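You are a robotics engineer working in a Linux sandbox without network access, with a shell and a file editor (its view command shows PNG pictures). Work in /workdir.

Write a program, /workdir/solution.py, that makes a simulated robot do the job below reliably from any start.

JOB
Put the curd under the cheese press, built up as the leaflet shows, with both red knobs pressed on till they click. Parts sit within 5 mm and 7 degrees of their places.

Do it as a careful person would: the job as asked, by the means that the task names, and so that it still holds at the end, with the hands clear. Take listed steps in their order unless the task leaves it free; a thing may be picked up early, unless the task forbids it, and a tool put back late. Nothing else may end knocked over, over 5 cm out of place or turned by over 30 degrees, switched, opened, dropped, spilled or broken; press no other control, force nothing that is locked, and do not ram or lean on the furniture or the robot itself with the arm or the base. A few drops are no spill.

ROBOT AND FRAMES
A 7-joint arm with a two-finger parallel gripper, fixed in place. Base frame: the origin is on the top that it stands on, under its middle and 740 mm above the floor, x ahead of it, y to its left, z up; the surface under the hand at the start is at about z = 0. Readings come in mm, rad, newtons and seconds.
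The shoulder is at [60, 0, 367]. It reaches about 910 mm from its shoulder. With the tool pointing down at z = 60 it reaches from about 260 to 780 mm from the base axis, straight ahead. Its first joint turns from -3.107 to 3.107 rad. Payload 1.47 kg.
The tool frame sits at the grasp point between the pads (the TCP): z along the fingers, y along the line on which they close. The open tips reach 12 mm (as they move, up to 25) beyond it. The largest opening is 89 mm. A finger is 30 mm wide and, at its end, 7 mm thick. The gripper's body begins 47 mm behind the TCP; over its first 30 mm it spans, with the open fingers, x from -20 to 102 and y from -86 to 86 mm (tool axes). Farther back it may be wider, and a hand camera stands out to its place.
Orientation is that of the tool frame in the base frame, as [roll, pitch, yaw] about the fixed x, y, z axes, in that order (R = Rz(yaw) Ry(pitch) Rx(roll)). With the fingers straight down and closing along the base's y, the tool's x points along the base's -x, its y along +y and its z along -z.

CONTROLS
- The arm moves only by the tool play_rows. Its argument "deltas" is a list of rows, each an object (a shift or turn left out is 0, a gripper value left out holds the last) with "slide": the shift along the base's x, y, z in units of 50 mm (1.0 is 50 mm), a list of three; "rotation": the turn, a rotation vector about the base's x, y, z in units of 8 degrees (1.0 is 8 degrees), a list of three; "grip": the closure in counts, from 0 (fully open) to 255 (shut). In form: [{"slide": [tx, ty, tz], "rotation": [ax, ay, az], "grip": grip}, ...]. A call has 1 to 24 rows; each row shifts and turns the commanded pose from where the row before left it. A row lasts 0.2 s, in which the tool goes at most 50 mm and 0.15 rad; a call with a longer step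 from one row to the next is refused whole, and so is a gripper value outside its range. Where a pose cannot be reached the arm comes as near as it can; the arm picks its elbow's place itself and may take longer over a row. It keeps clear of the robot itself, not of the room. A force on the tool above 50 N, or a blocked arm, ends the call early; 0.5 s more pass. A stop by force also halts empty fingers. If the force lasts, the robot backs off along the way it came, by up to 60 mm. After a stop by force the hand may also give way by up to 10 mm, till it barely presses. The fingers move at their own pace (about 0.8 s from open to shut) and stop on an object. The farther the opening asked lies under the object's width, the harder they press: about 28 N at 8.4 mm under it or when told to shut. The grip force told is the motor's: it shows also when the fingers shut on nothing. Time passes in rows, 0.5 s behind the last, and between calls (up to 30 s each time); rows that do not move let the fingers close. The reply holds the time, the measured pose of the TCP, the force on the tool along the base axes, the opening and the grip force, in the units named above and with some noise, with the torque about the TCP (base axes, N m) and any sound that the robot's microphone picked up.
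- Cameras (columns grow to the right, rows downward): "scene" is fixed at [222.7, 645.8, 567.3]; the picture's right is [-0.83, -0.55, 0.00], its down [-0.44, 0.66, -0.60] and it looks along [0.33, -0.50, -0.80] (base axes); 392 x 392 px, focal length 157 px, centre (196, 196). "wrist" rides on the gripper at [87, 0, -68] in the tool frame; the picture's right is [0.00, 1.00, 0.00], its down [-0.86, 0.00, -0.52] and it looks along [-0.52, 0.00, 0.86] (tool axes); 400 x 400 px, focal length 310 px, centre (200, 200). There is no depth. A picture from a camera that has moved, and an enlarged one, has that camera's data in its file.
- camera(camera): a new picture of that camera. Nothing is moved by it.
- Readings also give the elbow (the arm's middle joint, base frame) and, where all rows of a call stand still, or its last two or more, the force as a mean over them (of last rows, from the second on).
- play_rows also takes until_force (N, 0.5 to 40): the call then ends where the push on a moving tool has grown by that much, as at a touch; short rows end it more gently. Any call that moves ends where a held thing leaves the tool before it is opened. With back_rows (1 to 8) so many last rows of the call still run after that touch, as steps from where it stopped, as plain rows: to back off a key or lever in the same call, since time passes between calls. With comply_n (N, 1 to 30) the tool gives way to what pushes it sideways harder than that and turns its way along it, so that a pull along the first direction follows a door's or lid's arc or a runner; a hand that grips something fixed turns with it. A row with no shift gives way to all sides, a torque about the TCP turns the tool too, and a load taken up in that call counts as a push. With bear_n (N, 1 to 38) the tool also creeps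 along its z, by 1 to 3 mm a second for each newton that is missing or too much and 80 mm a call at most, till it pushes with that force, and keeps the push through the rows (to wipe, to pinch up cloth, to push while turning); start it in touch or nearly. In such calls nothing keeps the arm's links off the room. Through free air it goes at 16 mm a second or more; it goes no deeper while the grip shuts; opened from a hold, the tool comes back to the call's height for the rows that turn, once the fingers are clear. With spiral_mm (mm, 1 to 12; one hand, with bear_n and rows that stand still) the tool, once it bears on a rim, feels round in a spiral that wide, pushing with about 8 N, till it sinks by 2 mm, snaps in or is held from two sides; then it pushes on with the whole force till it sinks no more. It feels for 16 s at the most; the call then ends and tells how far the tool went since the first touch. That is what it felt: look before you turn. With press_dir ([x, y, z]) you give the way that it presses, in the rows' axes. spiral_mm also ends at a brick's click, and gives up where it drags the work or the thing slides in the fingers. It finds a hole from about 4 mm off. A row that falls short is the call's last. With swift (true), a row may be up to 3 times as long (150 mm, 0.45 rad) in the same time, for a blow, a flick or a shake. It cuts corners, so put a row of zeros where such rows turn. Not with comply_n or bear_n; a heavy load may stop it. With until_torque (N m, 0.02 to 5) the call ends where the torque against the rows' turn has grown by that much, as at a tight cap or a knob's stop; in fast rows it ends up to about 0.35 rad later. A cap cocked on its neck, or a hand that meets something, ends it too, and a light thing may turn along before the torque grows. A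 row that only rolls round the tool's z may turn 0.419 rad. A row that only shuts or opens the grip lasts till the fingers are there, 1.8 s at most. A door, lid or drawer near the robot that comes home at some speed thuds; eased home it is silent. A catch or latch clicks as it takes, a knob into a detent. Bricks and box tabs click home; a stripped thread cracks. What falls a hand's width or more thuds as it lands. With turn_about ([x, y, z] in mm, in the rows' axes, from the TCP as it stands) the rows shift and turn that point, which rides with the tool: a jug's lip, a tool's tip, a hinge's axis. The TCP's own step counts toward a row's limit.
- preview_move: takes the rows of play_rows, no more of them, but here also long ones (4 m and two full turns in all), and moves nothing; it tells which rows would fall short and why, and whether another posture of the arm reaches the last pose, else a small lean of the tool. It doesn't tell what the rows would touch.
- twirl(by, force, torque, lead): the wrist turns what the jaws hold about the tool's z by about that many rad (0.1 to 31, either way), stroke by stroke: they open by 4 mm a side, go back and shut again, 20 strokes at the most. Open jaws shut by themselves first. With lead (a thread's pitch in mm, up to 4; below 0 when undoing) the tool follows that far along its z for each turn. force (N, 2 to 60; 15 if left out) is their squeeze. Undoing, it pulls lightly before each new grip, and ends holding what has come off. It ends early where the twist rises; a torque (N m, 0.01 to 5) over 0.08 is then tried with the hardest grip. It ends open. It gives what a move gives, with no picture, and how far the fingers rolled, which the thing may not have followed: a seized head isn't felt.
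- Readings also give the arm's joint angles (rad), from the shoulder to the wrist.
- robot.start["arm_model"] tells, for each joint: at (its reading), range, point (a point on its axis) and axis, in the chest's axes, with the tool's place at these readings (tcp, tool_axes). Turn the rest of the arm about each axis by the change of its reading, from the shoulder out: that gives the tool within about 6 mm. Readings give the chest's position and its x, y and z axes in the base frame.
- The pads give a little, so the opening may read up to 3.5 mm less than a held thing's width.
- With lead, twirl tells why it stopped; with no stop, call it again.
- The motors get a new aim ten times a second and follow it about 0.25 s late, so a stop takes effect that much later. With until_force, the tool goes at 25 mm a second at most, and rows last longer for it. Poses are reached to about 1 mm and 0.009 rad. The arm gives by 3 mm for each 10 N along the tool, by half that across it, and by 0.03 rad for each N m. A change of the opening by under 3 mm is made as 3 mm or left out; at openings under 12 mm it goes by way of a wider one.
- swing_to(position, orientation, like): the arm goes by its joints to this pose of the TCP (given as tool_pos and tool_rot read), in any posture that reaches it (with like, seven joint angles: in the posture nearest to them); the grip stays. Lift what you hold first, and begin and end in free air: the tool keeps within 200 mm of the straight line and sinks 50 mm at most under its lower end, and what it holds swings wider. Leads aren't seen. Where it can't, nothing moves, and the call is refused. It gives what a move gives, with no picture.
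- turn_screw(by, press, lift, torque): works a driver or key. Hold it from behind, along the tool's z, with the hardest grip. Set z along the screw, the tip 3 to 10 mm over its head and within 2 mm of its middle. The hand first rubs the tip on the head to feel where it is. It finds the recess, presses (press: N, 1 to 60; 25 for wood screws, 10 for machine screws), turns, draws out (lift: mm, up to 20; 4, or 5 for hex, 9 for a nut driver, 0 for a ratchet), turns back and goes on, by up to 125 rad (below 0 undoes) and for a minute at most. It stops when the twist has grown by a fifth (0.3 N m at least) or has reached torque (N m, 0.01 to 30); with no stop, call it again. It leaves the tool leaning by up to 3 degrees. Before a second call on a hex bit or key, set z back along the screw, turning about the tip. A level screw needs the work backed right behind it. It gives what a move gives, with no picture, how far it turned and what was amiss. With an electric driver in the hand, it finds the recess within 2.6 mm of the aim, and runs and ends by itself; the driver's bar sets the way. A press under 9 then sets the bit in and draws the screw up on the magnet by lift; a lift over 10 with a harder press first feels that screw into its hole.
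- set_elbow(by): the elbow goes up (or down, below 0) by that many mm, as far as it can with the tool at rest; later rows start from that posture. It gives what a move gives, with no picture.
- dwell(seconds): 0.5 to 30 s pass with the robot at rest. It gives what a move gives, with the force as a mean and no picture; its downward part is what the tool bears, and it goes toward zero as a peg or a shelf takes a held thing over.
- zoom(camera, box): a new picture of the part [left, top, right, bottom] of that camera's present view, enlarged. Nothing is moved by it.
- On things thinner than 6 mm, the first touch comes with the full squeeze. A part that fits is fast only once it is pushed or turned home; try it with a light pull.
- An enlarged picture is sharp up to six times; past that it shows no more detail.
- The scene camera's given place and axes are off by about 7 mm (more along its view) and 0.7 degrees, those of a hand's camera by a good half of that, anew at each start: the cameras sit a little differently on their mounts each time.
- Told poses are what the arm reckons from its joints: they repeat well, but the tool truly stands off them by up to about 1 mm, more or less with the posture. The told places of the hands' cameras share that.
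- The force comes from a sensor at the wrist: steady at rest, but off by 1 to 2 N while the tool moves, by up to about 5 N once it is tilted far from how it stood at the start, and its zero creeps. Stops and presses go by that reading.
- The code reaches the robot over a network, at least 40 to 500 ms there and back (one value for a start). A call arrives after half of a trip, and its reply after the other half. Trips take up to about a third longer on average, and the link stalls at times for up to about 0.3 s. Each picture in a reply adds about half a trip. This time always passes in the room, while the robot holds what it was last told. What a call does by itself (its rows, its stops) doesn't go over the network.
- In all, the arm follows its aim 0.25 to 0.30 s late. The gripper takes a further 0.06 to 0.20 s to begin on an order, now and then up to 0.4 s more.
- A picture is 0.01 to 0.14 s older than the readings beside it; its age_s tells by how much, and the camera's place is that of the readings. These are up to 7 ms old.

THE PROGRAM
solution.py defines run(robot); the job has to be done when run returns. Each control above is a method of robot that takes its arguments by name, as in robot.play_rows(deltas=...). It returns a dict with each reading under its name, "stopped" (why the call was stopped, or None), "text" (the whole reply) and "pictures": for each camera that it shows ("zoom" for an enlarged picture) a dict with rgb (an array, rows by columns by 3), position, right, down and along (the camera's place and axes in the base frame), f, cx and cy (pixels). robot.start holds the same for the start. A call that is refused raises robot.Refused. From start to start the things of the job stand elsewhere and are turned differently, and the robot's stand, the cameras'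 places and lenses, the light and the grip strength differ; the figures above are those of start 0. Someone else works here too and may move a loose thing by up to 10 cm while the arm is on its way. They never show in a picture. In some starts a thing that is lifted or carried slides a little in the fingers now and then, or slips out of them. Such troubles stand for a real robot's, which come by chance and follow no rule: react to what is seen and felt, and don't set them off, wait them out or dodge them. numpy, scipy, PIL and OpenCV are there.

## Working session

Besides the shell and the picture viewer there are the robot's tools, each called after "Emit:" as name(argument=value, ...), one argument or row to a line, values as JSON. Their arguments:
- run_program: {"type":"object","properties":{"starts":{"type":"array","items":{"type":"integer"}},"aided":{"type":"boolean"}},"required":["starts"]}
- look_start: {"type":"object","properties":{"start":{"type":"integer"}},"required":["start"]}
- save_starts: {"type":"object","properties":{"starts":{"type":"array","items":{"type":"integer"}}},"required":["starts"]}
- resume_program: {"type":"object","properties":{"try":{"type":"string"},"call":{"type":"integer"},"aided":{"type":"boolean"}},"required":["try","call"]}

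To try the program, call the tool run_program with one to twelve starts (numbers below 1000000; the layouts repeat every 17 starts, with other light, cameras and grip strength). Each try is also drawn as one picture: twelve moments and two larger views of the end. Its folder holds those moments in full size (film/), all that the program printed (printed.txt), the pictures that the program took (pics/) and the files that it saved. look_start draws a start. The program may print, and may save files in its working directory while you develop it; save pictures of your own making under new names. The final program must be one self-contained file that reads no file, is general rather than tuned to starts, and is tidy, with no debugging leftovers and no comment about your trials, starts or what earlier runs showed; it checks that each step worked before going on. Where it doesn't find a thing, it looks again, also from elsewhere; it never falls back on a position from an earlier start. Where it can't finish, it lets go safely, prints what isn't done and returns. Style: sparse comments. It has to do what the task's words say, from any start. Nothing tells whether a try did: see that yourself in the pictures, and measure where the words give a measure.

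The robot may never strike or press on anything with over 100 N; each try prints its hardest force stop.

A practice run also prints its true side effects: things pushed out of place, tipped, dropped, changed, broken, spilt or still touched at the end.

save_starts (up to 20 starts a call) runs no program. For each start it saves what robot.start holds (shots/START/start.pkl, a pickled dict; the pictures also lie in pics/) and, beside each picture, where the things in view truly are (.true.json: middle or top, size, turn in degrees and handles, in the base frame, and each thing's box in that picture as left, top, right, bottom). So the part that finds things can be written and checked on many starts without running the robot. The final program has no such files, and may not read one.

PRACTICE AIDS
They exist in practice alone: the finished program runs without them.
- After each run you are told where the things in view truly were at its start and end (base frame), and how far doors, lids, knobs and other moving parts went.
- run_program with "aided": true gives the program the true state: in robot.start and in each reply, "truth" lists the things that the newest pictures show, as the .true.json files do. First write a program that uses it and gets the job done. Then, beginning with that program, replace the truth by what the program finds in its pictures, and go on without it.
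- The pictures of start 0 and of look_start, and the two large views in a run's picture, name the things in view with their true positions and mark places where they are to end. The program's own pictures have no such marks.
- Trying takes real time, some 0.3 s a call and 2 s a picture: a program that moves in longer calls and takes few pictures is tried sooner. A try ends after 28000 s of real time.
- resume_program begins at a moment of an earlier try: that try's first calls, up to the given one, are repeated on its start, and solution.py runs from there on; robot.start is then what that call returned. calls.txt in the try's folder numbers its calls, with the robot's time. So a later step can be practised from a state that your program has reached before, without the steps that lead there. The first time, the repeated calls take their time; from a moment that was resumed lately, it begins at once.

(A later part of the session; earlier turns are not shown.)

```bash
cd /workdir; ls; ls dev runs; wc -l dev/*.py
```

```text
dev
lay.py
m.png
m2.png
m_scene.png
m_wrist.png
pics
runs
shots
solution.py
start0
dev:
a.txt
a_geo.py
armfit.py
b.txt
b_kit.py
build.sh
c_arm.py
d_vis.py
e_find.py
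ed.py
f_plan.py
g_bench.py
h_job.py
kin0.py
layouts.pkl
lg.sh
lib.py
lib_core.py
mkstate.py
p1.py
p_collect.py
probe_head.py
rp.py
rp2.py
st.py
state_lit.py
t10.py
t7.py
t7b.py
t8.py
t8b.py
t9.py
t_board.py
t_cal.py
t_cal2.py
t_col.py
t_conf.py
t_dims.py
t_find.py
t_h.py
t_h2.py
t_h3.py
t_h4.py
t_held.py
t_held2.py
t_knob.py
t_leaf.py
t_plan.py
t_plan2.py
t_prof.py
t_prof2.py
t_rodtint.py
t_why.py
truth.py
truthworld.py
viz.py
z_dev.py
z_press.py
z_probe.py

runs:
002_start1
003_start0
004_start0
005_start0
006_start0
007_start6
009_start0
009_start15
009_start6
010_start19
010_start20
010_start24
010_start25
010_start27
010_start29
010_start30
010_start31
010_start33
011_start9
012_start9
013_start9
014_start9
015_start10
015_start12
015_start2
015_start3
015_start4
015_start7
016_start8
017_start11
017_start15
017_start2
017_start6
017_start7
017_start8
018_start0
019_start13
019_start14
019_start20
019_start23
019_start25
019_start32
   226 dev/a_geo.py
    24 dev/armfit.py
    74 dev/b_kit.py
   273 dev/c_arm.py
   182 dev/d_vis.py
   149 dev/e_find.py
    10 dev/ed.py
   241 dev/f_plan.py
   218 dev/g_bench.py
   316 dev/h_job.py
    17 dev/kin0.py
  1697 dev/lib.py
  1679 dev/lib_core.py
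     4 dev/mkstate.py
    26 dev/p1.py
    48 dev/p_collect.py
    40 dev/probe_head.py
    16 dev/rp.py
     6 dev/rp2.py
     8 dev/st.py
     1 dev/state_lit.py
    29 dev/t10.py
     9 dev/t7.py
     8 dev/t7b.py
    17 dev/t8.py
    16 dev/t8b.py
    12 dev/t9.py
     7 dev/t_board.py
    18 dev/t_cal.py
    12 dev/t_cal2.py
    22 dev/t_col.py
    15 dev/t_conf.py
    19 dev/t_dims.py
    21 dev/t_find.py
    13 dev/t_h.py
     8 dev/t_h2.py
    17 dev/t_h3.py
     8 dev/t_h4.py
    22 dev/t_held.py
    26 dev/t_held2.py
    15 dev/t_knob.py
    16 dev/t_leaf.py
    26 dev/t_plan.py
    33 dev/t_plan2.py
    27 dev/t_prof.py
    34 dev/t_prof2.py
     7 dev/t_rodtint.py
    21 dev/t_why.py
    22 dev/truth.py
    18 dev/truthworld.py
    22 dev/viz.py
    86 dev/z_dev.py
    12 dev/z_press.py
    28 dev/z_probe.py
  5921 total
```

```bash
cd /workdir/dev; cat a_geo.py b_kit.py c_arm.py
```

```text
"""Builds the cheese press as its leaflet shows. Lengths are in mm, angles in rad, forces in N."""
import itertools

import cv2
import numpy as np
from scipy.spatial.transform import Rotation

UP = np.array([0.0, 0.0, 1.0])
EYE = np.eye(3)
SHOULDER = np.array([60.0, 0.0, 367.0])


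class Trouble(Exception):
    """A step did not work out."""


# ---------------------------------------------------------------- geometry

def vec(*values):
    return np.array(values, float)


def unit(v):
    return v / np.maximum(np.linalg.norm(v, axis=-1, keepdims=True), 1e-9)


def wrap(angle):
    return (angle + np.pi) % (2 * np.pi) - np.pi


def turn(rotvec):
    return Rotation.from_rotvec(rotvec).as_matrix()


def turn_between(start, end):
    return Rotation.from_matrix(end @ start.T).as_rotvec()


def spin(angle):
    return turn(np.multiply.outer(angle, UP))


def leaning_to(axis):
    """The shortest rotation that takes the vertical to this axis."""
    hinge = np.cross(UP, axis)
    sine = np.linalg.norm(hinge)
    return turn((hinge / sine if sine > 1e-9 else EYE[0]) * np.arctan2(sine, axis[2]))


def hand_turn(yaw, pitch=0.0):
    """Fingers down with the camera towards yaw; a positive pitch raises the camera's side."""
    return spin(yaw) @ turn(np.multiply.outer(pitch, -EYE[1])) @ np.diag([1.0, -1.0, -1.0])


def circle(r, z, count=10):
    angles = np.arange(count) * 2 * np.pi / count
    return np.c_[r * np.cos(angles), r * np.sin(angles), np.full(count, z)]


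def bearing(point):
    return np.arctan2(point[..., 1] - SHOULDER[1], point[..., 0] - SHOULDER[0])


def radius(point):
    return np.hypot(point[..., 0] - SHOULDER[0], point[..., 1] - SHOULDER[1])


class Pose:
    def __init__(self, p=(0, 0, 0), R=EYE):
        self.p, self.R = np.array(p, float), np.array(R, float)

    def __matmul__(self, other):
        return Pose(self.at(other.p), self.R @ other.R)

    def at(self, local):
        return np.asarray(local, float) @ self.R.T + self.p

    def local(self, point):
        return (point - self.p) @ self.R

    def inverse(self):
        return Pose(-self.p @ self.R, self.R.T)

    def shifted(self, by):
        return Pose(self.p + by, self.R)

    def raised(self, by):
        return self.shifted(UP * by)

    @property
    def axis(self):
        return self.R[:, 2]

    @property
    def tilt(self):
        return np.arccos(np.clip(self.R[2, 2], -1, 1))

    @property
    def yaw(self):
        return np.arctan2(self.R[1, 0], self.R[0, 0])


class Box:
    def __init__(self, low, high, R=EYE):
        self.R = R
        self.middle, self.half = (vec(*low) + high) / 2, (vec(*high) - low) / 2

    def distance(self, points):
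        q = np.abs(points @ self.R - self.middle) - self.half
        return np.linalg.norm(np.maximum(q, 0), axis=-1) + np.minimum(q.max(-1), 0)

    def blocks(self, starts, rays):
        o, d = starts @ self.R - self.middle, rays @ self.R + 1e-9
        a, b = (-self.half + 0.2 - o) / d, (self.half - 0.2 - o) / d
        return np.minimum(np.maximum(a, b).min(1), 1) > np.maximum(np.minimum(a, b).max(1), 0)

    def skin(self, step=14):
        axes = [np.linspace(-h, h, int(2 * h / step) + 2) for h in self.half]
        grid = np.array(list(itertools.product(*axes)))
        return (grid[(np.abs(grid) > self.half - 0.01).sum(1) >= 2] + self.middle) @ self.R.T

    def edges(self):
        corners = np.array(list(itertools.product((-1, 1), repeat=3)))
        return [tuple(self.R @ (self.middle + self.half * c) for c in (a, b))
                for a, b in itertools.combinations(corners, 2) if (a != b).sum() == 1]


class Tube:
    def __init__(self, outer, z0, z1, inner=0.0, x=0.0, y=0.0):
        self.outer, self.inner = outer, inner
        self.middle, self.half = vec(x, y, (z0 + z1) / 2), (z1 - z0) / 2

    def distance(self, points):
        o = points - self.middle
        r = np.hypot(o[..., 0], o[..., 1])
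        across = np.maximum(r - self.outer, self.inner - r) if self.inner else r - self.outer
        along = np.abs(o[..., 2]) - self.half
        return np.hypot(np.maximum(across, 0), np.maximum(along, 0)) + np.minimum(np.maximum(across, along), 0)

    def blocks(self, starts, rays):
        o, d = starts - self.middle, rays + 1e-9
        t0, t1 = (-self.half + 0.2 - o[:, 2]) / d[:, 2], (self.half - 0.2 - o[:, 2]) / d[:, 2]
        a, b, c = (d[:, :2] ** 2).sum(1), (o[:, :2] * d[:, :2]).sum(1), (o[:, :2] ** 2).sum(1)

        def chord(r):
            root = np.sqrt(np.maximum(b * b - a * (c - r * r), 0))
            return (-b - root) / a, (-b + root) / a

        near, far = chord(self.outer - 0.2)
        near, far = np.maximum(np.maximum(np.minimum(t0, t1), 0), near), np.minimum(np.minimum(np.maximum(t0, t1), 1), far)
        if not self.inner:
            return far > near
        enters, leaves = chord(self.inner + 0.2)
        return (far > near) & ((near < enters) | (far > leaves))

    def skin(self, step=14):
        a = np.linspace(0, 2 * np.pi, int(2 * np.pi * self.outer / step) + 5)[1:]
        levels = np.linspace(-self.half, self.half, int(self.half / step) + 2)
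        return np.array([(self.outer * np.cos(t), self.outer * np.sin(t), z) for t in a for z in levels]) + self.middle


class Shape:
    """Solids for clearance and hiding; rings (r, z, x, y), walls (r, z0, z1, x, y) and lines that show as edges.

    The tint (log red and log blue against green, and their tolerances) is expected at the spots.
    Its edge points in one picture count as no more measurements than the trust."""

    def __init__(self, solids, rings=(), walls=(), lines=(), round_=True, step=4.0, tint=None, spots=None, trust=30):
        self.solids, self.round, self.step, self.tint, self.spots = solids, round_, step, tint, spots
        self.trust = trust
        self.walls = [tuple(w) + (0, 0) * (len(w) == 3) for w in walls]
        self.skin = np.vstack([s.skin() for s in solids])
        self.height = self.skin[:, 2].max()
        self.width = np.hypot(self.skin[:, 0], self.skin[:, 1]).max()
        self.middle = UP * self.height / 2
        self.reach = np.linalg.norm(self.skin - self.middle, axis=1).max()
        self.ends = self.skin[np.r_[self.skin.argmin(0), self.skin.argmax(0)]]
        points, tangents = [], []
        for ring in rings:
            r, z, x, y = tuple(ring) + (0, 0) * (len(ring) == 2)
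            a = np.linspace(0, 2 * np.pi, max(20, int(2 * np.pi * r / step)), endpoint=False)
            points.append(np.c_[x + r * np.cos(a), y + r * np.sin(a), z + 0 * a])
            tangents.append(np.c_[-np.sin(a), np.cos(a), 0 * a])
        for a, b in lines:
            a, b = vec(*a), vec(*b)
            count = max(2, int(np.linalg.norm(b - a) / step))
            points.append(a + np.outer((np.arange(count) + 0.5) / count, b - a))
            tangents.append(np.tile(unit(b - a), (count, 1)))
        self.points, self.tangents = np.vstack(points), np.vstack(tangents)

    def outline(self, eye):
        """Edge points and their directions for an eye at this place in the shape's frame."""
        points, tangents = [self.points], [self.tangents]
        for r, z0, z1, x, y in self.walls:
            gap = np.hypot(eye[0] - x, eye[1] - y)
            if gap > r + 1:
                count = max(2, int((z1 - z0) / self.step))
                z = z0 + (np.arange(count) + 0.5) / count * (z1 - z0)
                for side in (-1, 1):
                    a = np.arctan2(eye[1] - y, eye[0] - x) + side * np.arccos(r / gap)
                    points.append(np.c_[x + r * np.cos(a) + 0 * z, y + r * np.sin(a) + 0 * z, z])
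                    tangents.append(np.tile(UP, (count, 1)))
        return np.vstack(points), np.vstack(tangents)


class Thing:
    def __init__(self, name, shape, pose=None):
        self.name, self.shape, self.pose = name, shape, pose

    @property
    def middle(self):
        return self.pose.at(self.shape.middle)

    def moved_to(self, pose):
        return Thing(self.name, self.shape, pose)

    def distance(self, points):
        local = self.pose.local(points)
        return np.min([s.distance(local) for s in self.shape.solids], axis=0)

    def hides(self, points, eye):
        local = self.pose.local(points)
        rays = self.pose.local(eye) - local
        return np.any([s.blocks(local, rays) for s in self.shape.solids], axis=0)


# ---------------------------------------------------------------- the kit

BOARD_TOP, BASE_HEIGHT, ROD_SPAN = 14.0, 45.0, 95.0
GREY, BROWN, WOOD = (0.09, -0.14, 0.11, 0.13), (0.32, -0.28, 0.18, 0.19), (0.25, -0.41, 0.18, 0.18)


def weight_shape(r, height):
    rings = [(r, 0), (r, height), (7.25, 0), (5.75, 1.5), (5.75, height - 1.5), (7.25, height)]
    return Shape([Tube(r, 0, height, 7.25), Tube(8, 1.5, height - 1.5, 5.75)], rings, [(r, 0, height)], step=3,
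                 tint=GREY, spots=circle(r / 2 + 4, height - 1))


def bar_shape(length, width, height, hole, tint, solids=(), rings=(), walls=()):
    slab = Box((-length / 2, -width / 2, 0), (length / 2, width / 2, height))
    holes = [(hole, z, x, 0) for x in (-ROD_SPAN, ROD_SPAN) for z in (0, height)]
    spots = np.array([(x, y * width, height - 1) for x in (-70, -45, -20, 20, 45, 70) for y in (-0.25, 0.25)])
    return Shape([slab, *solids], holes + list(rings), walls, slab.edges(), round_=False, tint=tint, spots=spots)


def rack_shape():
    slats = [Box((-half, y - 2.5, 0), (half, y + 2.5, 14)) for y, half in ((-30, 35), (0, 47), (30, 35))]
    lines = [(a, b) for s in slats for a, b in s.edges() if a[2] == b[2] > 0 and a[1] == b[1]]
    return Shape([Tube(51.5, 0, 24.5, 47), Tube(51.5, 24, 26, 48.5), *slats],
                 [(51.5, 0), (51.5, 26), (48.5, 26), (47, 24.5), (47, 0)], [(51.5, 0, 26)], lines, round_=False,
                 tint=(-0.3, -0.38, 0.25, 0.25), spots=circle(49.3, 24, 14))


def board_shape():
    slab = Box((-390, -220, 0), (390, 100, BOARD_TOP))
    return Shape([slab], lines=[(a, b) for a, b in slab.edges() if a[2] == b[2] > 0], round_=False, step=12)


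def holders_shape():
    sockets = [Tube(13, 0, 34, 9, x, 65) for x in (-205, 205)]
    rests = [Box((x - 5, -212, 0), (x + 5, -168, 30)) for x in (90, 210)]
    rests += [Box((303, y - 5, 0), (367, y + 5, 30)) for y in (-100, 20)]
    return Shape(sockets + rests, [(13, 34, x, 65) for x in (-205, 205)], round_=False)


def leaflet_shape():
    sheet = Box((-210, -3.5, 5), (210, 3.5, 302), turn(vec(-0.524, 0, 0)))
    spots = np.array([(x, -4, z) for x in np.linspace(-195, 195, 8) for z in (20, 100, 180)]) @ sheet.R.T
    return Shape([sheet, Box((-170, 85, 0), (170, 195, 130)), Box((-210, 0, 0), (210, 195, 4))],
                 lines=[(a, b) for a, b in sheet.edges() if (a @ sheet.R)[1] < 0 and (b @ sheet.R)[1] < 0],
                 round_=False, step=10, tint=(0.08, -0.16, 0.12, 0.14), spots=spots)


def stand_shape():
    plate = Box((-145, -130, 76), (142, 225, 102))
    return Shape([plate, Tube(115, 0, 80), Tube(66, 100, 367, 0, 60, 0), Tube(45, 100, 1000, 0, -105, 175)],
                 lines=plate.edges(), round_=False, step=50)


PEGS = [(x, y) for x in (-43.5, 43.5) for y in (-43.5, 43.5)]
BOARD, HOLDERS, LEAFLET, RACK, STAND = board_shape(), holders_shape(), leaflet_shape(), rack_shape(), stand_shape()
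BASE = bar_shape(240, 150, BASE_HEIGHT, 8.5, WOOD, [Tube(4, 45, 55, 0, x, y) for x, y in PEGS],
                 [(r, z, x, y) for x, y in PEGS for r, z in ((4, 45), (2, 55))])
DISH = Shape([Tube(55.6, 1, 19, 53.4), Tube(55, 18, 20, 54), Tube(54, 0, 4)],
             [(55, 1), (55.6, 19.3), (53.3, 19.6)], [(55.8, 3, 19)], tint=GREY, spots=circle(38, 4), trust=6)
HOOP = Shape([Tube(45, 0, 73.5, 40.75), Tube(45, 73, 75, 42.25), Tube(45, 0, 45)],
             [(45, 0), (45, 75), (42.25, 75), (40.75, 73.5), (40.75, 45)], [(45, 0, 75)],
             tint=(0.08, -0.22, 0.12, 0.22), spots=circle(30, 50))
FOLLOWER = Shape([Tube(39.5, 0, 12), Tube(18, 12, 58), Tube(17, 57, 59)],
                 [(39.5, 1), (39.5, 12), (18, 12), (18, 58), (17, 59)], [(39.5, 1, 12), (18, 12, 58)],
                 tint=BROWN, spots=np.vstack([circle(31, 11), circle(10, 57, 4)]))
ROD = Shape([Tube(8, 0, 230), Tube(5, 230, 255.5), Tube(3.5, 255, 257)],
            [(8, 1.5), (8, 230), (6.5, 231.5), (5, 255.5), (3.5, 257)], [(8, 2, 230), (5, 232, 255)], step=3)
PRESS_BAR = bar_shape(236, 48, 16, 8.75, WOOD, [Tube(5, 16, 74.5), Tube(3, 74, 76)], [(5, 74.5), (3, 76)], [(5, 16, 74)])
TIE_BAR = bar_shape(220, 28, 14, 5.6, BROWN)
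LARGE, MEDIUM, SMALL = weight_shape(29, 22), weight_shape(24, 18), weight_shape(19, 16)
KNOB = Shape([Tube(13, 0, 16), Tube(11, 15, 18), Tube(9, 17, 20)], [(13, 0), (13, 16), (9, 20), (7, 0)],
             [(13, 0, 16)], step=2, tint=(0.9, -0.22, 0.5, 0.25), spots=circle(8, 10, 6))


# ---------------------------------------------------------------- the arm's own shape

FULL_OPEN = 88.8
UPPER_ARM, FOREARM = np.hypot(52.5, 293), np.hypot(77.5, 342.5)
WRIST_BEHIND, WRIST_ASIDE = 246.8, 76.0
CAMERA_MOUNT = Pose((86.1, -0.15, -68.8), np.array([[0, 1, 0], [-0.8557, 0, -0.5174], [-0.5174, 0, 0.8557]]).T)


def tip_reach(opening):
    return float(np.interp(opening, [0, 30, 44, 58, 72, 89], [25, 25, 23.8, 21.8, 18.5, 12.3]))


def grip_counts(opening):
    return int(round(np.interp(opening, [0, 10, 19, 30, 72, FULL_OPEN], [255, 226, 200, 170, 50, 0])))


def finger_boxes(opening):
    y, tip = opening / 2, tip_reach(opening)
    return [Box((-16, min(s * y, s * (y + thick)), tip - 60), (16, max(s * y, s * (y + thick)), end))
            for s in (-1, 1) for thick, end in ((8, tip + 1), (15, tip - 15))]


def hand_spheres(opening, closing_to=None):
    """Rows of x, y, z and radius in the tool frame; the radii include a margin."""
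    y, tip = opening / 2, tip_reach(closing_to or opening)
    rows = [(88, 0, -72, 25), (70, 0, -98, 14), (52, 0, -118, 14), (-42, 0, -95, 23), (-42, 0, -125, 23),
            (0, 0, -66, 23), (0, 0, -100, 34), (0, 0, -190, 60)]
    for s in (-1, 1):
        rows += [(x, s * (y + b), tip, 1) for x in (-14, 0, 14) for b in (0.5, 6.5)]
        rows += [(x, s * (y + 3.5), tip - z, 4.5) for x in (-11, 0, 11) for z in (6, 14)]
        rows += [(x, s * (y + 7), tip - z, 9) for x in (-8, 8) for z in (25, 37)]
        rows += [(0, s * (y + 12), tip - 50, 15), (0, s * (y + 29), tip - 68, 14), (0, s * (y + 33), tip - 85, 14)]
        rows += [(x, s * 41, -56, 13) for x in (-11, 11)]
        rows += [(0, s * 30, -70, 26), (0, s * 26, -100, 34), (0, s * 20, -135, 42)]
    return np.array(rows, float)


def arm_posture(P, R):
    """For tool poses, with the elbow up: the spare reach, the last joint's angle and spheres round the links."""
    def dot(a, b):
        return (a * b).sum(-1)

    def angle(a, b, about):
        return np.arctan2(dot(np.cross(a, b), about), dot(a, b))

    z = R[:, None, :, 2]
    foot = P[:, None] - WRIST_BEHIND * z
    x0 = unit(np.cross(np.cross(UP, foot - SHOULDER), z))

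    def solve(swing):
        x6 = x0 * np.cos(swing)[..., None] + np.cross(z, x0) * np.sin(swing)[..., None]
        wrist = foot + WRIST_ASIDE * x6
        span = np.linalg.norm(wrist - SHOULDER, axis=-1)
        out = unit((wrist - SHOULDER) * [1, 1, 0])
        lean = np.arctan2(radius(wrist), wrist[..., 2] - SHOULDER[2])
        up = lean - np.arccos(np.clip((UPPER_ARM ** 2 + span ** 2 - FOREARM ** 2) / (2 * UPPER_ARM * span), -1, 1))
        fore = lean + np.arccos(np.clip((FOREARM ** 2 + span ** 2 - UPPER_ARM ** 2) / (2 * FOREARM * span), -1, 1))
        fore = fore + np.arctan2(77.5, 342.5)
        elbow = SHOULDER + UPPER_ARM * (out * np.sin(up)[..., None] + UP * np.cos(up)[..., None])
        z5 = out * np.sin(fore)[..., None] + UP * np.cos(fore)[..., None]
        return x6, np.cross(z, x6), z5, np.cross(UP, out), wrist, elbow, span, up

    swings = np.linspace(-2.2, 2.2, 23)
    _, y6, z5, *_ = solve(np.tile(swings, (len(P), 1)))
    bends = angle(z5, z, y6)
    cost = dot(y6, z5) ** 2 + (0.15 * swings) ** 2 + np.minimum(bends, 0) ** 2
    i, k = np.arange(len(P)), cost[:, 1:-1].argmin(1) + 1
    before, here, after = cost[i, k - 1], cost[i, k], cost[i, k + 1]
    share = np.clip(0.5 * (before - after) / (before + after - 2 * here + 1e-12), -1, 1)
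    x6, y6, z5, side, wrist, elbow, span, up = (a[:, 0] for a in solve((swings[k] + 0.2 * share)[:, None]))
    twist = angle(-x6, R[:, :, 0], z[:, 0])
    # Bent back past the forearm's line, the wrist may flip over.
    spare = np.min([UPPER_ARM + FOREARM - span, (span - 185) / 2, (up + 0.7) * 100, radius(wrist) - 110,
                    (2.88 - np.abs(twist)) * 100, (bends[:, len(swings) // 2] + 0.25) * 50], axis=0)
    centres = [foot[:, 0], wrist, elbow, elbow - 50 * side, (elbow + SHOULDER) / 2]
    centres += [wrist - d * z5 - e * y6 for d, e in ((0, 50), (60, 52), (115, 25), (175, 0), (240, 0))]
    return spare, twist, np.stack(centres, 1), vec(54, 56, 72, 68, 70, 55, 50, 56, 56, 62)


def clearance(P, R, spheres, things, load=None, posture=None, least_spare=3.0):
    """The least gap for each tool pose, or -99 out of reach. A load is a set of points in the tool frame."""
    spare, _, links, link_radii = posture or arm_posture(P, R)
    if load is not None:
        spheres = np.vstack([spheres, np.c_[load, np.zeros(len(load))]])
    points = np.concatenate([np.einsum('nij,mj->nmi', R, spheres[:, :3]) + P[:, None], links], 1)
    radii = np.broadcast_to(np.r_[spheres[:, 3], link_radii], points.shape[:2])
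    gaps = np.minimum(points[..., 2] - radii, 40)
    for thing in things:
        near = np.linalg.norm(points - thing.middle, axis=-1) - radii - thing.shape.reach < gaps
        if near.any():
            gaps[near] = np.minimum(gaps[near], thing.distance(points[near]) - radii[near])
    return np.where(spare > least_spare, gaps.min(1), -99)


def stack(poses):
    return np.array([a.p for a in poses]), np.array([a.R for a in poses])


def eased(length, turning, pace=1.0):
    """Shares of a leg at which its rows end: slow at both ends."""
    rows = max(length / 42, turning / 0.125) / pace
    steps = np.ones(int(np.ceil(rows + min(2.4, 2 * rows))) or 1)
    for i, share in enumerate((0.25, 0.6)[:(len(steps) - 1) // 2]):
        steps[i] = steps[-1 - i] = share
    return np.cumsum(steps) / steps.sum()


def straight(start, end, pace=1.0):
    shift, rotvec = end.p - start.p, turn_between(start.R, end.R)
    return [Pose(start.p + s * shift, turn(s * rotvec) @ start.R)
            for s in eased(np.linalg.norm(shift), np.linalg.norm(rotvec), pace)]


def arm_coordinates(pose):
    """Radius, bearing and height, then yaw, pitch and roll against the arm's plane."""
    R = spin(-bearing(pose.p)) @ pose.R @ np.diag([1.0, -1.0, -1.0])
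    roll, pitch, yaw = Rotation.from_matrix(R).as_euler('yxz')[[1, 0, 2]]
    return vec(radius(pose.p), bearing(pose.p), pose.p[2], yaw, pitch, roll)


def from_arm_coordinates(rows):
    r, heading, z, yaw, pitch, roll = rows.T
    R = spin(heading) @ Rotation.from_euler('yxz', np.c_[pitch, roll, yaw]).as_matrix() @ np.diag([1.0, -1.0, -1.0])
    return np.c_[SHOULDER[0] + r * np.cos(heading), SHOULDER[1] + r * np.sin(heading), z], R


def sweep(start, end, pace=1.0):
    """A leg that goes round the shoulder, so that the last joint stays within its range."""
    a, b = arm_coordinates(start), arm_coordinates(end)
    P, R = from_arm_coordinates(a + np.outer(np.linspace(0, 1, 13), b - a))
    length = 12 * np.linalg.norm(np.diff(P, axis=0), axis=1).max()
    turning = 12 * max(np.linalg.norm(turn_between(u, v)) for u, v in zip(R, R[1:]))
    return [Pose(*pair) for pair in zip(*from_arm_coordinates(a + np.outer(eased(length, turning, pace), b - a)))]


def lifted(pose, height):
    """The pose raised to this height, or as far towards it as the arm reaches with ease."""
    poses = [pose.raised(d) for d in np.linspace(0, max(0, height - pose.p[2]), 12)]
    spare = arm_posture(*stack(poses))[0]
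    good = spare > min(11, spare[0] - 1)
    return poses[-1 if good.all() else max(0, good.argmin() - 1)]


def routes(start, end, pace):
    """Ways from start to end: direct, over the top, and round by places in between."""
    yield sweep(start, end, pace)
    low = max(start.p[2], end.p[2])
    heights = [low] + [z for z in (100, 140, 190, 250, 310, 350, 390, 430, 480, 540, 600) if z > low + 15]
    dice = np.random.default_rng(0)
    plans = [(z, z, None) for z in heights] + [(z, z, (inner, z)) for inner in (540, 430) for z in heights]
    plans += [(*dice.uniform(0, 400, 2), (dice.uniform(380, 640), dice.uniform(150, 560))) for _ in range(120)]
    for rise, fall, middle in plans:
        stops = [lifted(start, rise), lifted(end, fall)]
        if middle:
            rows = np.array([arm_coordinates(stop) for stop in stops])
            rows[:, 0], rows[:, 2], rows[:, 4:] = np.clip(rows[:, 0], 380, middle[0]), middle[1], rows[:, 4:] * 0.4
            stops[1:1] = [Pose(*pair) for pair in zip(*from_arm_coordinates(rows))]
        legs = [sweep(a, b, pace) for a, b in zip(stops, stops[1:])]
        yield sum(legs, straight(start, stops[0], pace)) + straight(stops[-1], end, pace)


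def find_route(start, end, spheres, things, load=None, pace=1.0):
    """The first route with a good margin, else the one with the best margin."""
    least_spare = min(3, arm_posture(*stack([start, end]))[0].min() - 2)
    ends = clearance(*stack([start, end]), spheres, things, load, least_spare=least_spare)
    best, best_gap = None, -3
    for route in routes(start, end, pace):
        P, R = stack([start] + route)
        P, R = np.vstack([P[1:], (P[1:] + P[:-1]) / 2]), np.vstack([R[1:], R[1:]])
        wanted = np.full(len(P), 18.0)
        for pose, gap in zip((start, end), ends):
            wanted = np.minimum(wanted, gap - 1 + 0.25 * np.hypot(*(P - pose.p)[:, :2].T)
                                + 25 * np.linalg.norm(R - pose.R, axis=(1, 2)))
        gaps = clearance(P, R, spheres, things, load, least_spare=least_spare)
        if (gaps >= wanted).all():
            return route
        if gaps[gaps < wanted].min() > max(best_gap, 3):
            best, best_gap = route, gaps[gaps < wanted].min()
    if best is None:
        raise Trouble('no free way for the arm')
    return best


# ---------------------------------------------------------------- moving the arm

FELL_SHORT = 'the arm fell short of its aim'


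class Arm:
    def __init__(self, robot):
        self.robot, self.clicks = robot, 0
        self.note(robot.start)
        self.aim = self.pose
        self.opening = self.width

    def note(self, reply):
        self.reply = reply
        self.pose = Pose(reply['tool_pos'], Rotation.from_euler('xyz', reply['tool_rot']).as_matrix())
        self.width, self.force = reply['width'], vec(*reply['contact_force'])
        self.clicks += any(sound in str(reply.get('heard')) for sound in ('snap', 'click'))
        return reply

    def follow(self, poses, **options):
        """Runs through these poses; tells why it stopped, if it did."""
        for first in range(0, len(poses), 24):
            batch = [self.aim] + poses[first:first + 24]
            rows = [{'slide': ((b.p - a.p) / 50).tolist(), 'rotation': (np.degrees(turn_between(a.R, b.R)) / 8).tolist()}
                    for a, b in zip(batch, batch[1:])]
            stopped = self.note(self.robot.play_rows(deltas=rows, **options))['stopped']
            astray = (np.linalg.norm(self.pose.p - batch[-1].p) / 6
                      + np.linalg.norm(turn_between(self.pose.R, batch[-1].R)) / 0.06)
            yielding = 'bear_n' in options or 'comply_n' in options
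            if astray > 1 + np.linalg.norm(self.force) / 4 and not yielding:
                stopped = stopped or FELL_SHORT
            self.aim = self.pose if stopped or yielding else batch[-1]
            if stopped:
                return stopped
        return None

    def grip(self, opening):
        self.opening = opening
        self.note(self.robot.play_rows(deltas=[{'grip': grip_counts(opening)}]))

    def raise_elbow(self):
        for _ in range(3):
            elbow = vec(*self.reply['elbow'])
            if np.linalg.norm(arm_posture(*stack([self.pose]))[2][0, 2] - elbow) < 45:
                break
            if np.linalg.norm(self.note(self.robot.set_elbow(by=80))['elbow'] - elbow) < 20:
                break

    def tangled(self):
        joints = self.reply['joint angles']
        return joints[5] < 0 and abs(joints[4]) > 1.5 or abs(joints[0] - bearing(self.pose.p)) > 2.2

    def untangle(self, height):
        """Rises over everything and swings the joints back into their plain posture."""
        heading = bearing(self.pose.p)
        for _ in range(4):
            rise = height - self.aim.p[2]
            if rise > 20:
                R = turn(-rise / 450 * spin(heading)[:, 1]) @ self.aim.R @ spin(-0.2 * self.reply['joint angles'][6])
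                self.follow(straight(self.aim, Pose(self.aim.p + UP * rise, R), 0.7))
        place = SHOULDER * [1, 1, 0] + spin(heading) @ vec(420, 0, height + 30)
        self.note(self.robot.swing_to(position=place.tolist(), orientation=[np.pi, 0, float(heading)],
                                      like=[float(heading), 0, 0, 1.7, 0, 1.45, 0]))
        self.aim = self.pose

    def shift(self, by, pace=1.0):
        return self.follow(straight(self.aim, self.aim.shifted(by), pace))

    def feel(self, direction, legs, force, **options):
        """Goes this way in legs, pairs of a length and a step, until the push grows by the force."""
        steps = np.concatenate([np.full(int(np.ceil(length / step)), length / np.ceil(length / step))
                                for length, step in legs if length > 0])
        return self.follow([self.aim.shifted(direction * d) for d in np.cumsum(steps)], until_force=force, **options)

    def feel_round(self):
        """Feels for the hole in a spiral and pushes down into it."""
        self.follow([self.aim] * 2, bear_n=9, spiral_mm=4, press_dir=[0, 0, -1])

    def steer(self, point, target, within=0.45):
        """Brings a point that rides with the tool to the target, making up for the arm's sag and slack."""
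        for _ in range(3):
            miss = target - self.pose.at(point)
            if np.linalg.norm(miss * [1, 1, 0.4]) < within:
                break
            stopped = self.shift(miss * 0.85)
            if stopped:
                return stopped
        return None
```

```bash
cd /workdir/dev; cat d_vis.py e_find.py
```

```text
# ---------------------------------------------------------------- pictures

LEVEL, LEANING = (30, 30, 1.5, 0.002, 0.002, 0.3), (20, 20, 2, 0.3, 0.3, 0.3)


class View:
    """A picture with its camera. The mount is the camera's measured offset from its told place."""

    def __init__(self, picture, mount=None, opening=None):
        axes = np.c_[picture['right'], picture['down'], picture['along']]
        self.told = Pose(picture['position'], Rotation.from_matrix(axes).as_matrix())
        self.camera = self.told @ mount if mount else self.told
        self.tool = self.told @ CAMERA_MOUNT.inverse()
        self.f, self.centre = picture['f'], vec(picture['cx'], picture['cy']) - 0.5
        self.size = picture['rgb'].shape[0]
        self.colour = cv2.GaussianBlur(np.log(picture['rgb'].astype(np.float32) + 20), (0, 0), 0.9)
        self.gx, self.gy = (cv2.Sobel(self.colour, -1, *order, scale=0.125) for order in ((1, 0), (0, 1)))
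        self.fingers = [] if opening is None else finger_boxes(opening)

    def project(self, points):
        local = self.camera.local(points)
        depth = np.maximum(local[..., 2], 1)
        return self.centre + self.f * local[..., :2] / depth[..., None], depth

    def shows(self, points, things=()):
        flat = points.reshape(-1, 3)
        uv, depth = self.project(flat)
        seen = (depth > 30) & (uv > 2).all(1) & (uv < self.size - 3).all(1)
        for box in self.fingers:
            local = self.tool.local(flat[seen])
            seen[seen] = ~box.blocks(local, self.tool.local(self.camera.p) - local)
        for thing in things:
            if seen.any():
                rays, to = unit(flat[seen] - self.camera.p), thing.middle - self.camera.p
                if (to @ to - (rays @ to) ** 2).min() < thing.shape.reach ** 2:
                    seen[seen] = ~thing.hides(flat[seen], self.camera.p)
        return seen.reshape(points.shape[:-1])

    @staticmethod
    def sample(image, uv):
        flat = uv.reshape(-1, 2).astype(np.float32)
        grid = np.vstack([flat, np.zeros((-len(flat) % 512 + 512, 2), np.float32)]).reshape(-1, 512, 2)
        values = cv2.remap(image, grid, None, cv2.INTER_LINEAR, borderMode=cv2.BORDER_REPLICATE)
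        return values.reshape(-1, *image.shape[2:])[:len(flat)].reshape(uv.shape[:-1] + image.shape[2:])

    def tints(self, points):
        """Log red and log blue against green, and the brightness, at these points."""
        red, green, blue = np.moveaxis(self.sample(self.colour, self.project(points)[0]), -1, 0)
        return red - green, blue - green, green

    def normals(self, points, tangents):
        uv, depth = self.project(points)
        along = unit(self.project(points + tangents)[0] - uv)
        return uv, np.stack([-along[..., 1], along[..., 0]], -1), depth

    def contrast(self, uv, normals):
        """The change of colour along the normals, and how much like a clean edge that is, from 0 to 1."""
        gx, gy = self.sample(self.gx, uv), self.sample(self.gy, uv)
        across = ((gx * normals[..., :1] + gy * normals[..., 1:]) ** 2).sum(-1)
        total = (gx * gx + gy * gy).sum(-1) + 1e-9
        return np.sqrt(across), across / (across + 0.022 ** 2) * (across / total) ** 8

    def edge_field(self, blur):
        """The edges as vectors at twice their normals' angle, blurred by so many pixels."""
        xx, xy, yy = ((a * b).sum(-1) for a, b in ((self.gx, self.gx), (self.gx, self.gy), (self.gy, self.gy)))
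        field = np.dstack([xx - yy, 2 * xy]) / (xx + yy + 0.022 ** 2)[..., None]
        return cv2.GaussianBlur(field, (0, 0), blur) * max(1.0, blur / 2)

    def edges_near(self, uv, normals, spread):
        """Offsets in pixels of the edges along each normal, and their weights, which fall off with the spread."""
        stride = max(1.0, spread / 6)
        count = int(2.5 * spread / stride) + 2
        offsets = np.arange(-count, count + 1) * stride
        slope, quality = self.contrast(uv[:, None] + offsets[:, None] * normals[:, None], normals[:, None])
        before, here, after = slope[:, :-2], slope[:, 1:-1], slope[:, 2:]
        peaks = (here > before) & (here >= after)
        places = offsets[1:-1] + np.where(peaks, 0.5 * stride * (after - before) / (2 * here - before - after + 1e-9), 0)
        return places, peaks * quality[:, 1:-1] * np.exp(-0.5 * (places / spread) ** 2)


def visible_edges(thing, view, others):
    """The thing's edge points and directions, in its own frame, that this view shows."""
    points, tangents = thing.shape.outline(thing.pose.local(view.camera.p))
    seen = view.shows(thing.pose.at(points), [thing, *others])
    return points[seen], tangents[seen]


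def edge_pull(view, points, tangents, spread):
    """For each point: how far its edge is off in pixels, with what weight, and the pixels per mm of its shift."""
    uv, normals, depth = view.normals(points, tangents)
    spread = max(0.8, spread * view.f / np.median(depth))
    places, weights = view.edges_near(uv, normals, spread)
    total = weights.sum(1)
    miss = (weights * places).sum(1) / (total + 1e-9)
    gain = np.c_[normals * view.f, -((uv - view.centre) * normals).sum(1)] / depth[:, None] @ view.camera.R.T
    return miss, total / (total + 0.25) / spread ** 2, gain, weights.max(1)


def match(thing, views, others=()):
    """The share of the thing's visible edges that the pictures bear out."""
    hits = []
    for view in views:
        points, tangents = visible_edges(thing, view, others)
        if len(points):
            hits.extend(edge_pull(view, thing.pose.at(points), tangents @ thing.pose.R.T, 0.5)[3])
    return np.sum(hits) / (len(hits) + 4)


def fit(thing, views, others=(), spread=4.0, loose=LEVEL, axes=EYE, rounds=10, pivot=None):
    """Draws the thing's edges onto those of the pictures.

    Loose bounds the shifts of its pivot along the axes and its turns about them."""
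    frame, pivot = np.kron(np.eye(2), axes), thing.shape.middle if pivot is None else pivot
    stiffness, moved = frame * (4 / np.square(loose)) @ frame.T, np.zeros(6)
    for i, width in enumerate(np.r_[np.geomspace(spread, 0.4, rounds - 2), 0.4, 0.4]):
        if i % 3 == 0:
            outlines = [visible_edges(thing, view, others) for view in views]
        middle, normal, pull = thing.pose.at(pivot), stiffness, -stiffness @ moved
        for view, (points, tangents) in zip(views, outlines):
            if len(points):
                points = thing.pose.at(points)
                miss, weight, gain, _ = edge_pull(view, points, tangents @ thing.pose.R.T, width)
                weight *= min(1.0, thing.shape.trust / len(points))
                jacobian = np.c_[gain, np.cross(points - middle, gain)]
                normal = normal + jacobian.T * weight @ jacobian
                pull = pull + jacobian.T @ (weight * miss)
        step = 1.4 ** (i < rounds - 2) * np.linalg.solve(normal, pull)
        if thing.shape.round:
            step[3:] -= (step[3:] @ thing.pose.axis) * thing.pose.axis
        moved += step
        R = turn(step[3:]) @ thing.pose.R
        thing = thing.moved_to(Pose(middle + step[:3] - R @ pivot, R))
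    return thing


def find_board(views):
    """The board's rough place, from its blue in pictures laid flat. None if they don't show it."""
    cell, half = 6.0, 170
    axis = np.arange(-half, half + 1) * cell
    ground = np.stack(np.broadcast_arrays(axis[None], axis[:, None], BOARD_TOP), -1)
    evidence = np.zeros(ground.shape[:2], np.float32)
    for view in views:
        red, blue, _ = view.tints(ground)
        evidence += view.shows(ground) * (1.0 * (blue - red > 0.12) * (red < -0.05) - 1.0 * (blue - red < -0.4))
    evidence, best = np.clip(evidence, -1, 1), (0, None)
    patch = ground[half - 80:half + 81, half - 80:half + 81]
    for yaw in np.radians(np.arange(0, 360, 2)):
        x, y, _ = np.moveaxis(patch @ spin(yaw), -1, 0)
        outside = np.maximum(np.abs(x) - 390, np.abs(y + 60) - 160)
        pattern = np.where((np.abs(x) < 120) & (np.abs(y) < 75), -1, (outside < 0) - 0.5 * (np.abs(outside - 20) < 20))
        _, score, _, (i, j) = cv2.minMaxLoc(cv2.filter2D(evidence, -1, pattern.astype(np.float32)))
        if score > best[0]:
            best = score, Pose((axis[i], axis[j], 0), spin(yaw))
    return best[1] if best[0] > 2000 else None


def calibrate(views, base, others, mount, spread):
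    """Fits the wrist camera's mount and the base's place together, from pictures taken all round the base."""
    stiffness = np.diag(4 / np.square([30, 30, 1, 0.001, 0.001, 0.3, 6, 6, 6, 0.02, 0.02, 0.02]))
    moved = np.zeros(12)
    for width in np.r_[np.geomspace(spread, 0.4, 14), 0.4, 0.4]:
        normal, pull = stiffness.copy(), -stiffness @ moved
        for view in views:
            view.camera = view.told @ mount
            points, tangents = visible_edges(base, view, others)
            if len(points) > 20:
                points = base.pose.at(points)
                miss, weight, gain, _ = edge_pull(view, points, tangents @ base.pose.R.T, width)
                local = gain @ view.camera.R
                jacobian = np.c_[gain, np.cross(points - base.pose.p, gain), -local,
                                 -np.cross(view.camera.local(points), local)]
                normal += jacobian.T * weight @ jacobian
                pull += jacobian.T @ (weight * miss)
        step = np.linalg.solve(normal, pull)
        moved += step
        base = base.moved_to(Pose(base.pose.p + step[:3], turn(step[3:6]) @ base.pose.R))
        mount = mount @ Pose(step[6:9], turn(step[9:]))
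    for view in views:
        view.camera = view.told @ mount
    return base, mount


# ---------------------------------------------------------------- finding things

def tinted(shape, view, points):
    red, blue, _ = view.tints(points)
    return (np.abs(red - shape.tint[0]) < shape.tint[2]) & (np.abs(blue - shape.tint[1]) < shape.tint[3])


def likeness(thing, views, others):
    """How well the pictures bear out the thing's edges and colour, from 0 to 1."""
    score = match(thing, views, others)
    if thing.shape.tint:
        spots = thing.pose.at(thing.shape.spots)
        hits = np.concatenate([tinted(thing.shape, v, spots)[v.shows(spots, others)] for v in views])
        score *= min(1.0, 1.5 * (hits.sum() + 0.5) / (len(hits) + 1))
    return score


def attitudes(shape, board, tumbled):
    """The rotations in which a part may rest, each with whether it needs an edge to lean on."""
    def all_round(lean, end):
        return [spin(yaw) @ turn(lean * EYE[0]) for yaw in np.arange(0, end, min(0.4, 6 / shape.reach))]

    flat = [EYE] if shape.round else all_round(0, np.pi)
    if tumbled:
        flat += [R @ turn(np.pi * EYE[0]) for R in flat]
        flat += all_round({FOLLOWER: 1.98, PRESS_BAR: 1.85}.get(shape, np.pi / 2), 2 * np.pi)
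    if shape is KNOB:
        flat += all_round(np.pi - 0.8, 2 * np.pi) + all_round(0.65, 2 * np.pi)
    result = [(R, False) for R in flat]
    if shape.width < 60 and shape is not ROD:
        most = np.arcsin(min(0.8, BOARD_TOP / shape.width))
        leans = [0.6 * most, most] if most > 0.4 else [0.85 * most]
        for lean, side in itertools.product(leans, range(8)):
            hinge = board.pose.R @ spin(side * np.pi / 4)[:, 0]
            result += [(turn(lean * hinge) @ R, True) for R in ([EYE] if shape.round else all_round(0, np.pi)[::2])]
    return result


def support(points, board, base):
    """The height of the table, the board or the base under these points."""
    height = np.zeros(points.shape[:-1])
    for thing in (board, base):
        slab = thing.shape.solids[0]
        over = (np.abs(thing.pose.local(points) - slab.middle) < slab.half)[..., :2].all(-1)
        height[over] = thing.pose.p[2] + 2 * slab.half[2]
    return height


def resting(shape, places, views, board, base, tumbled):
    """For each attitude, where the part's origin is when it rests with its middle over one of the places."""
    if shape.tint:
        spots = (places + UP * support(places, board, base)[:, None])[:, None] + shape.spots[::2]
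        places = places[sum((tinted(shape, view, spots) & view.shows(spots)).sum(1) for view in views) > 1]
    under = support(places, board, base)
    beside = np.max([support(places + step, board, base) for step in circle(shape.width, 0, 8)], axis=0) > under
    for R, leaning in attitudes(shape, board, tumbled):
        keep = beside if leaning else slice(None)
        origins = places[keep] - R @ shape.middle
        origins[:, 2] = under[keep] - (shape.skin @ R[2]).min()
        yield R, origins


def guesses(thing, views, others, options, count, alike, coloured=True):
    """The poses among the options, pairs of a rotation and origins, whose outlines stand out most."""
    shape, found, fields = thing.shape, [], {}
    for R, origins in options:
        if coloured and shape.tint and len(origins):
            spots = origins[:, None] + shape.spots[::2] @ R.T
            seen = [view.shows(spots) for view in views]
            hits = sum((tinted(shape, view, spots) & mask).sum(1) for view, mask in zip(views, seen))
            origins = origins[hits > 0.4 * np.sum(seen, axis=(0, 2)) + 1]
        if not len(origins):
            continue
        total, weight = np.zeros(len(origins)), np.zeros(len(origins))
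        for view in views:
            rows = np.flatnonzero(view.shows(origins[:, None] + shape.ends @ R.T).any(1))
            if len(rows):
                eye = (view.camera.p - origins[rows].mean(0)) @ R
                points, tangents = shape.outline(eye)
                chosen = np.flatnonzero(~thing.moved_to(Pose()).hides(points, eye))
                chosen = chosen[np.linspace(0, len(chosen) - 1, 56).astype(int)]
                outline = origins[rows, None] + points[chosen] @ R.T
                uv, n, depth = view.normals(outline, tangents[chosen] @ R.T)
                if view not in fields:
                    fields[view] = view.edge_field(min(8, max(1.0, 2 * view.f / np.median(depth))))
                field, seen = view.sample(fields[view], uv), view.shows(outline)
                agreement = field[..., 0] * (n[..., 0] ** 2 - n[..., 1] ** 2) + 2 * field[..., 1] * n[..., 0] * n[..., 1]
                total[rows] += (agreement * seen).sum(1)
                weight[rows] += seen.sum(1)
        scores = total / (weight + 30)
        for _ in range(4):
            best = scores.argmax()
            if scores[best] > 0.05:
                found.append((scores[best], thing.moved_to(Pose(origins[best], R))))
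            scores[np.linalg.norm(origins - origins[best], axis=1) < 25] = 0
    kept = []
    for _, guess in sorted(found, key=lambda pair: -pair[0]):
        skin = guess.pose.at(shape.skin)
        free = all((other.distance(skin) < -3).mean() < 0.1 and other.distance(guess.middle) > 0 for other in others)
        if free and sum(np.linalg.norm(guess.middle - k.middle) < 25 for k in kept) < alike:
            kept.append(guess)
        if len(kept) == count:
            break
    return kept


def search(thing, views, others, options, count=12, alike=4):
    """The best fit among the options, with its likeness."""
    best = 0.0, None
    for guess in guesses(thing, views, others, options, count, alike):
        near = [view for view in views if view.shows(guess.pose.at(thing.shape.skin)).mean() > 0.15]
        if near:
            level = abs(guess.pose.axis[2]) > 0.999
            guess = fit(guess, near, others, 3, LEVEL if level else LEANING, rounds=8)
            score = likeness(guess, near, others) * (1 if level else 0.93)
            best = max(best, (score, guess), key=lambda pair: pair[0])
    return best


def grid(frame, low, high, step=4.0):
    x, y = np.meshgrid(np.arange(low[0], high[0], step), np.arange(low[1], high[1], step))
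    return frame.at(np.c_[x.ravel(), y.ravel(), 0 * x.ravel()]) * [1, 1, 0]


def find_held(part, pinch, tool, views, others, sag=5.0):
    """The held part near where it was taken or, if that is clearly better, slid in the fingers; with its match."""
    hinge, pivot = tool.R[:, 1], part.pose.at(pinch)
    level = unit(np.cross(hinge, UP))
    axes = np.c_[level, hinge, np.cross(level, hinge)]
    swing = 0.012 if part.shape is ROD else 0.08

    def settle(guess, spread):
        found = fit(guess, views, others, spread, (1.6, 0.6, sag, 0.03, swing, 0.06), axes, pivot=pinch)
        away = np.linalg.norm((found.pose.at(pinch) - pivot) @ axes * [1, 1, 1.5 / sag])
        away += 2 / swing * np.linalg.norm(turn_between(part.pose.R, found.pose.R))
        return match(found, views, others) - 0.012 * away, found

    best = settle(part, 2.5)
    if best[0] < 0.62:
        places = pivot + np.array(list(itertools.product(range(-6, 7, 2), [0], np.arange(-8, 3) * 0.4 * sag))) @ axes.T
        yaws = [0] if part.shape.round else np.arange(-0.2, 0.21, 0.04)
        turns = [turn(pitch * hinge) @ turn(yaw * axes[:, 2]) @ part.pose.R
                 for pitch in np.arange(-8, 9) * swing / 2 for yaw in yaws]
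        for guess in guesses(part, views, [], [(R, places - R @ pinch) for R in turns], 10, 10, False):
            score, found = settle(guess, 1.5)
            best = max(best, (score - 0.03, found), key=lambda pair: pair[0])
    return best
```

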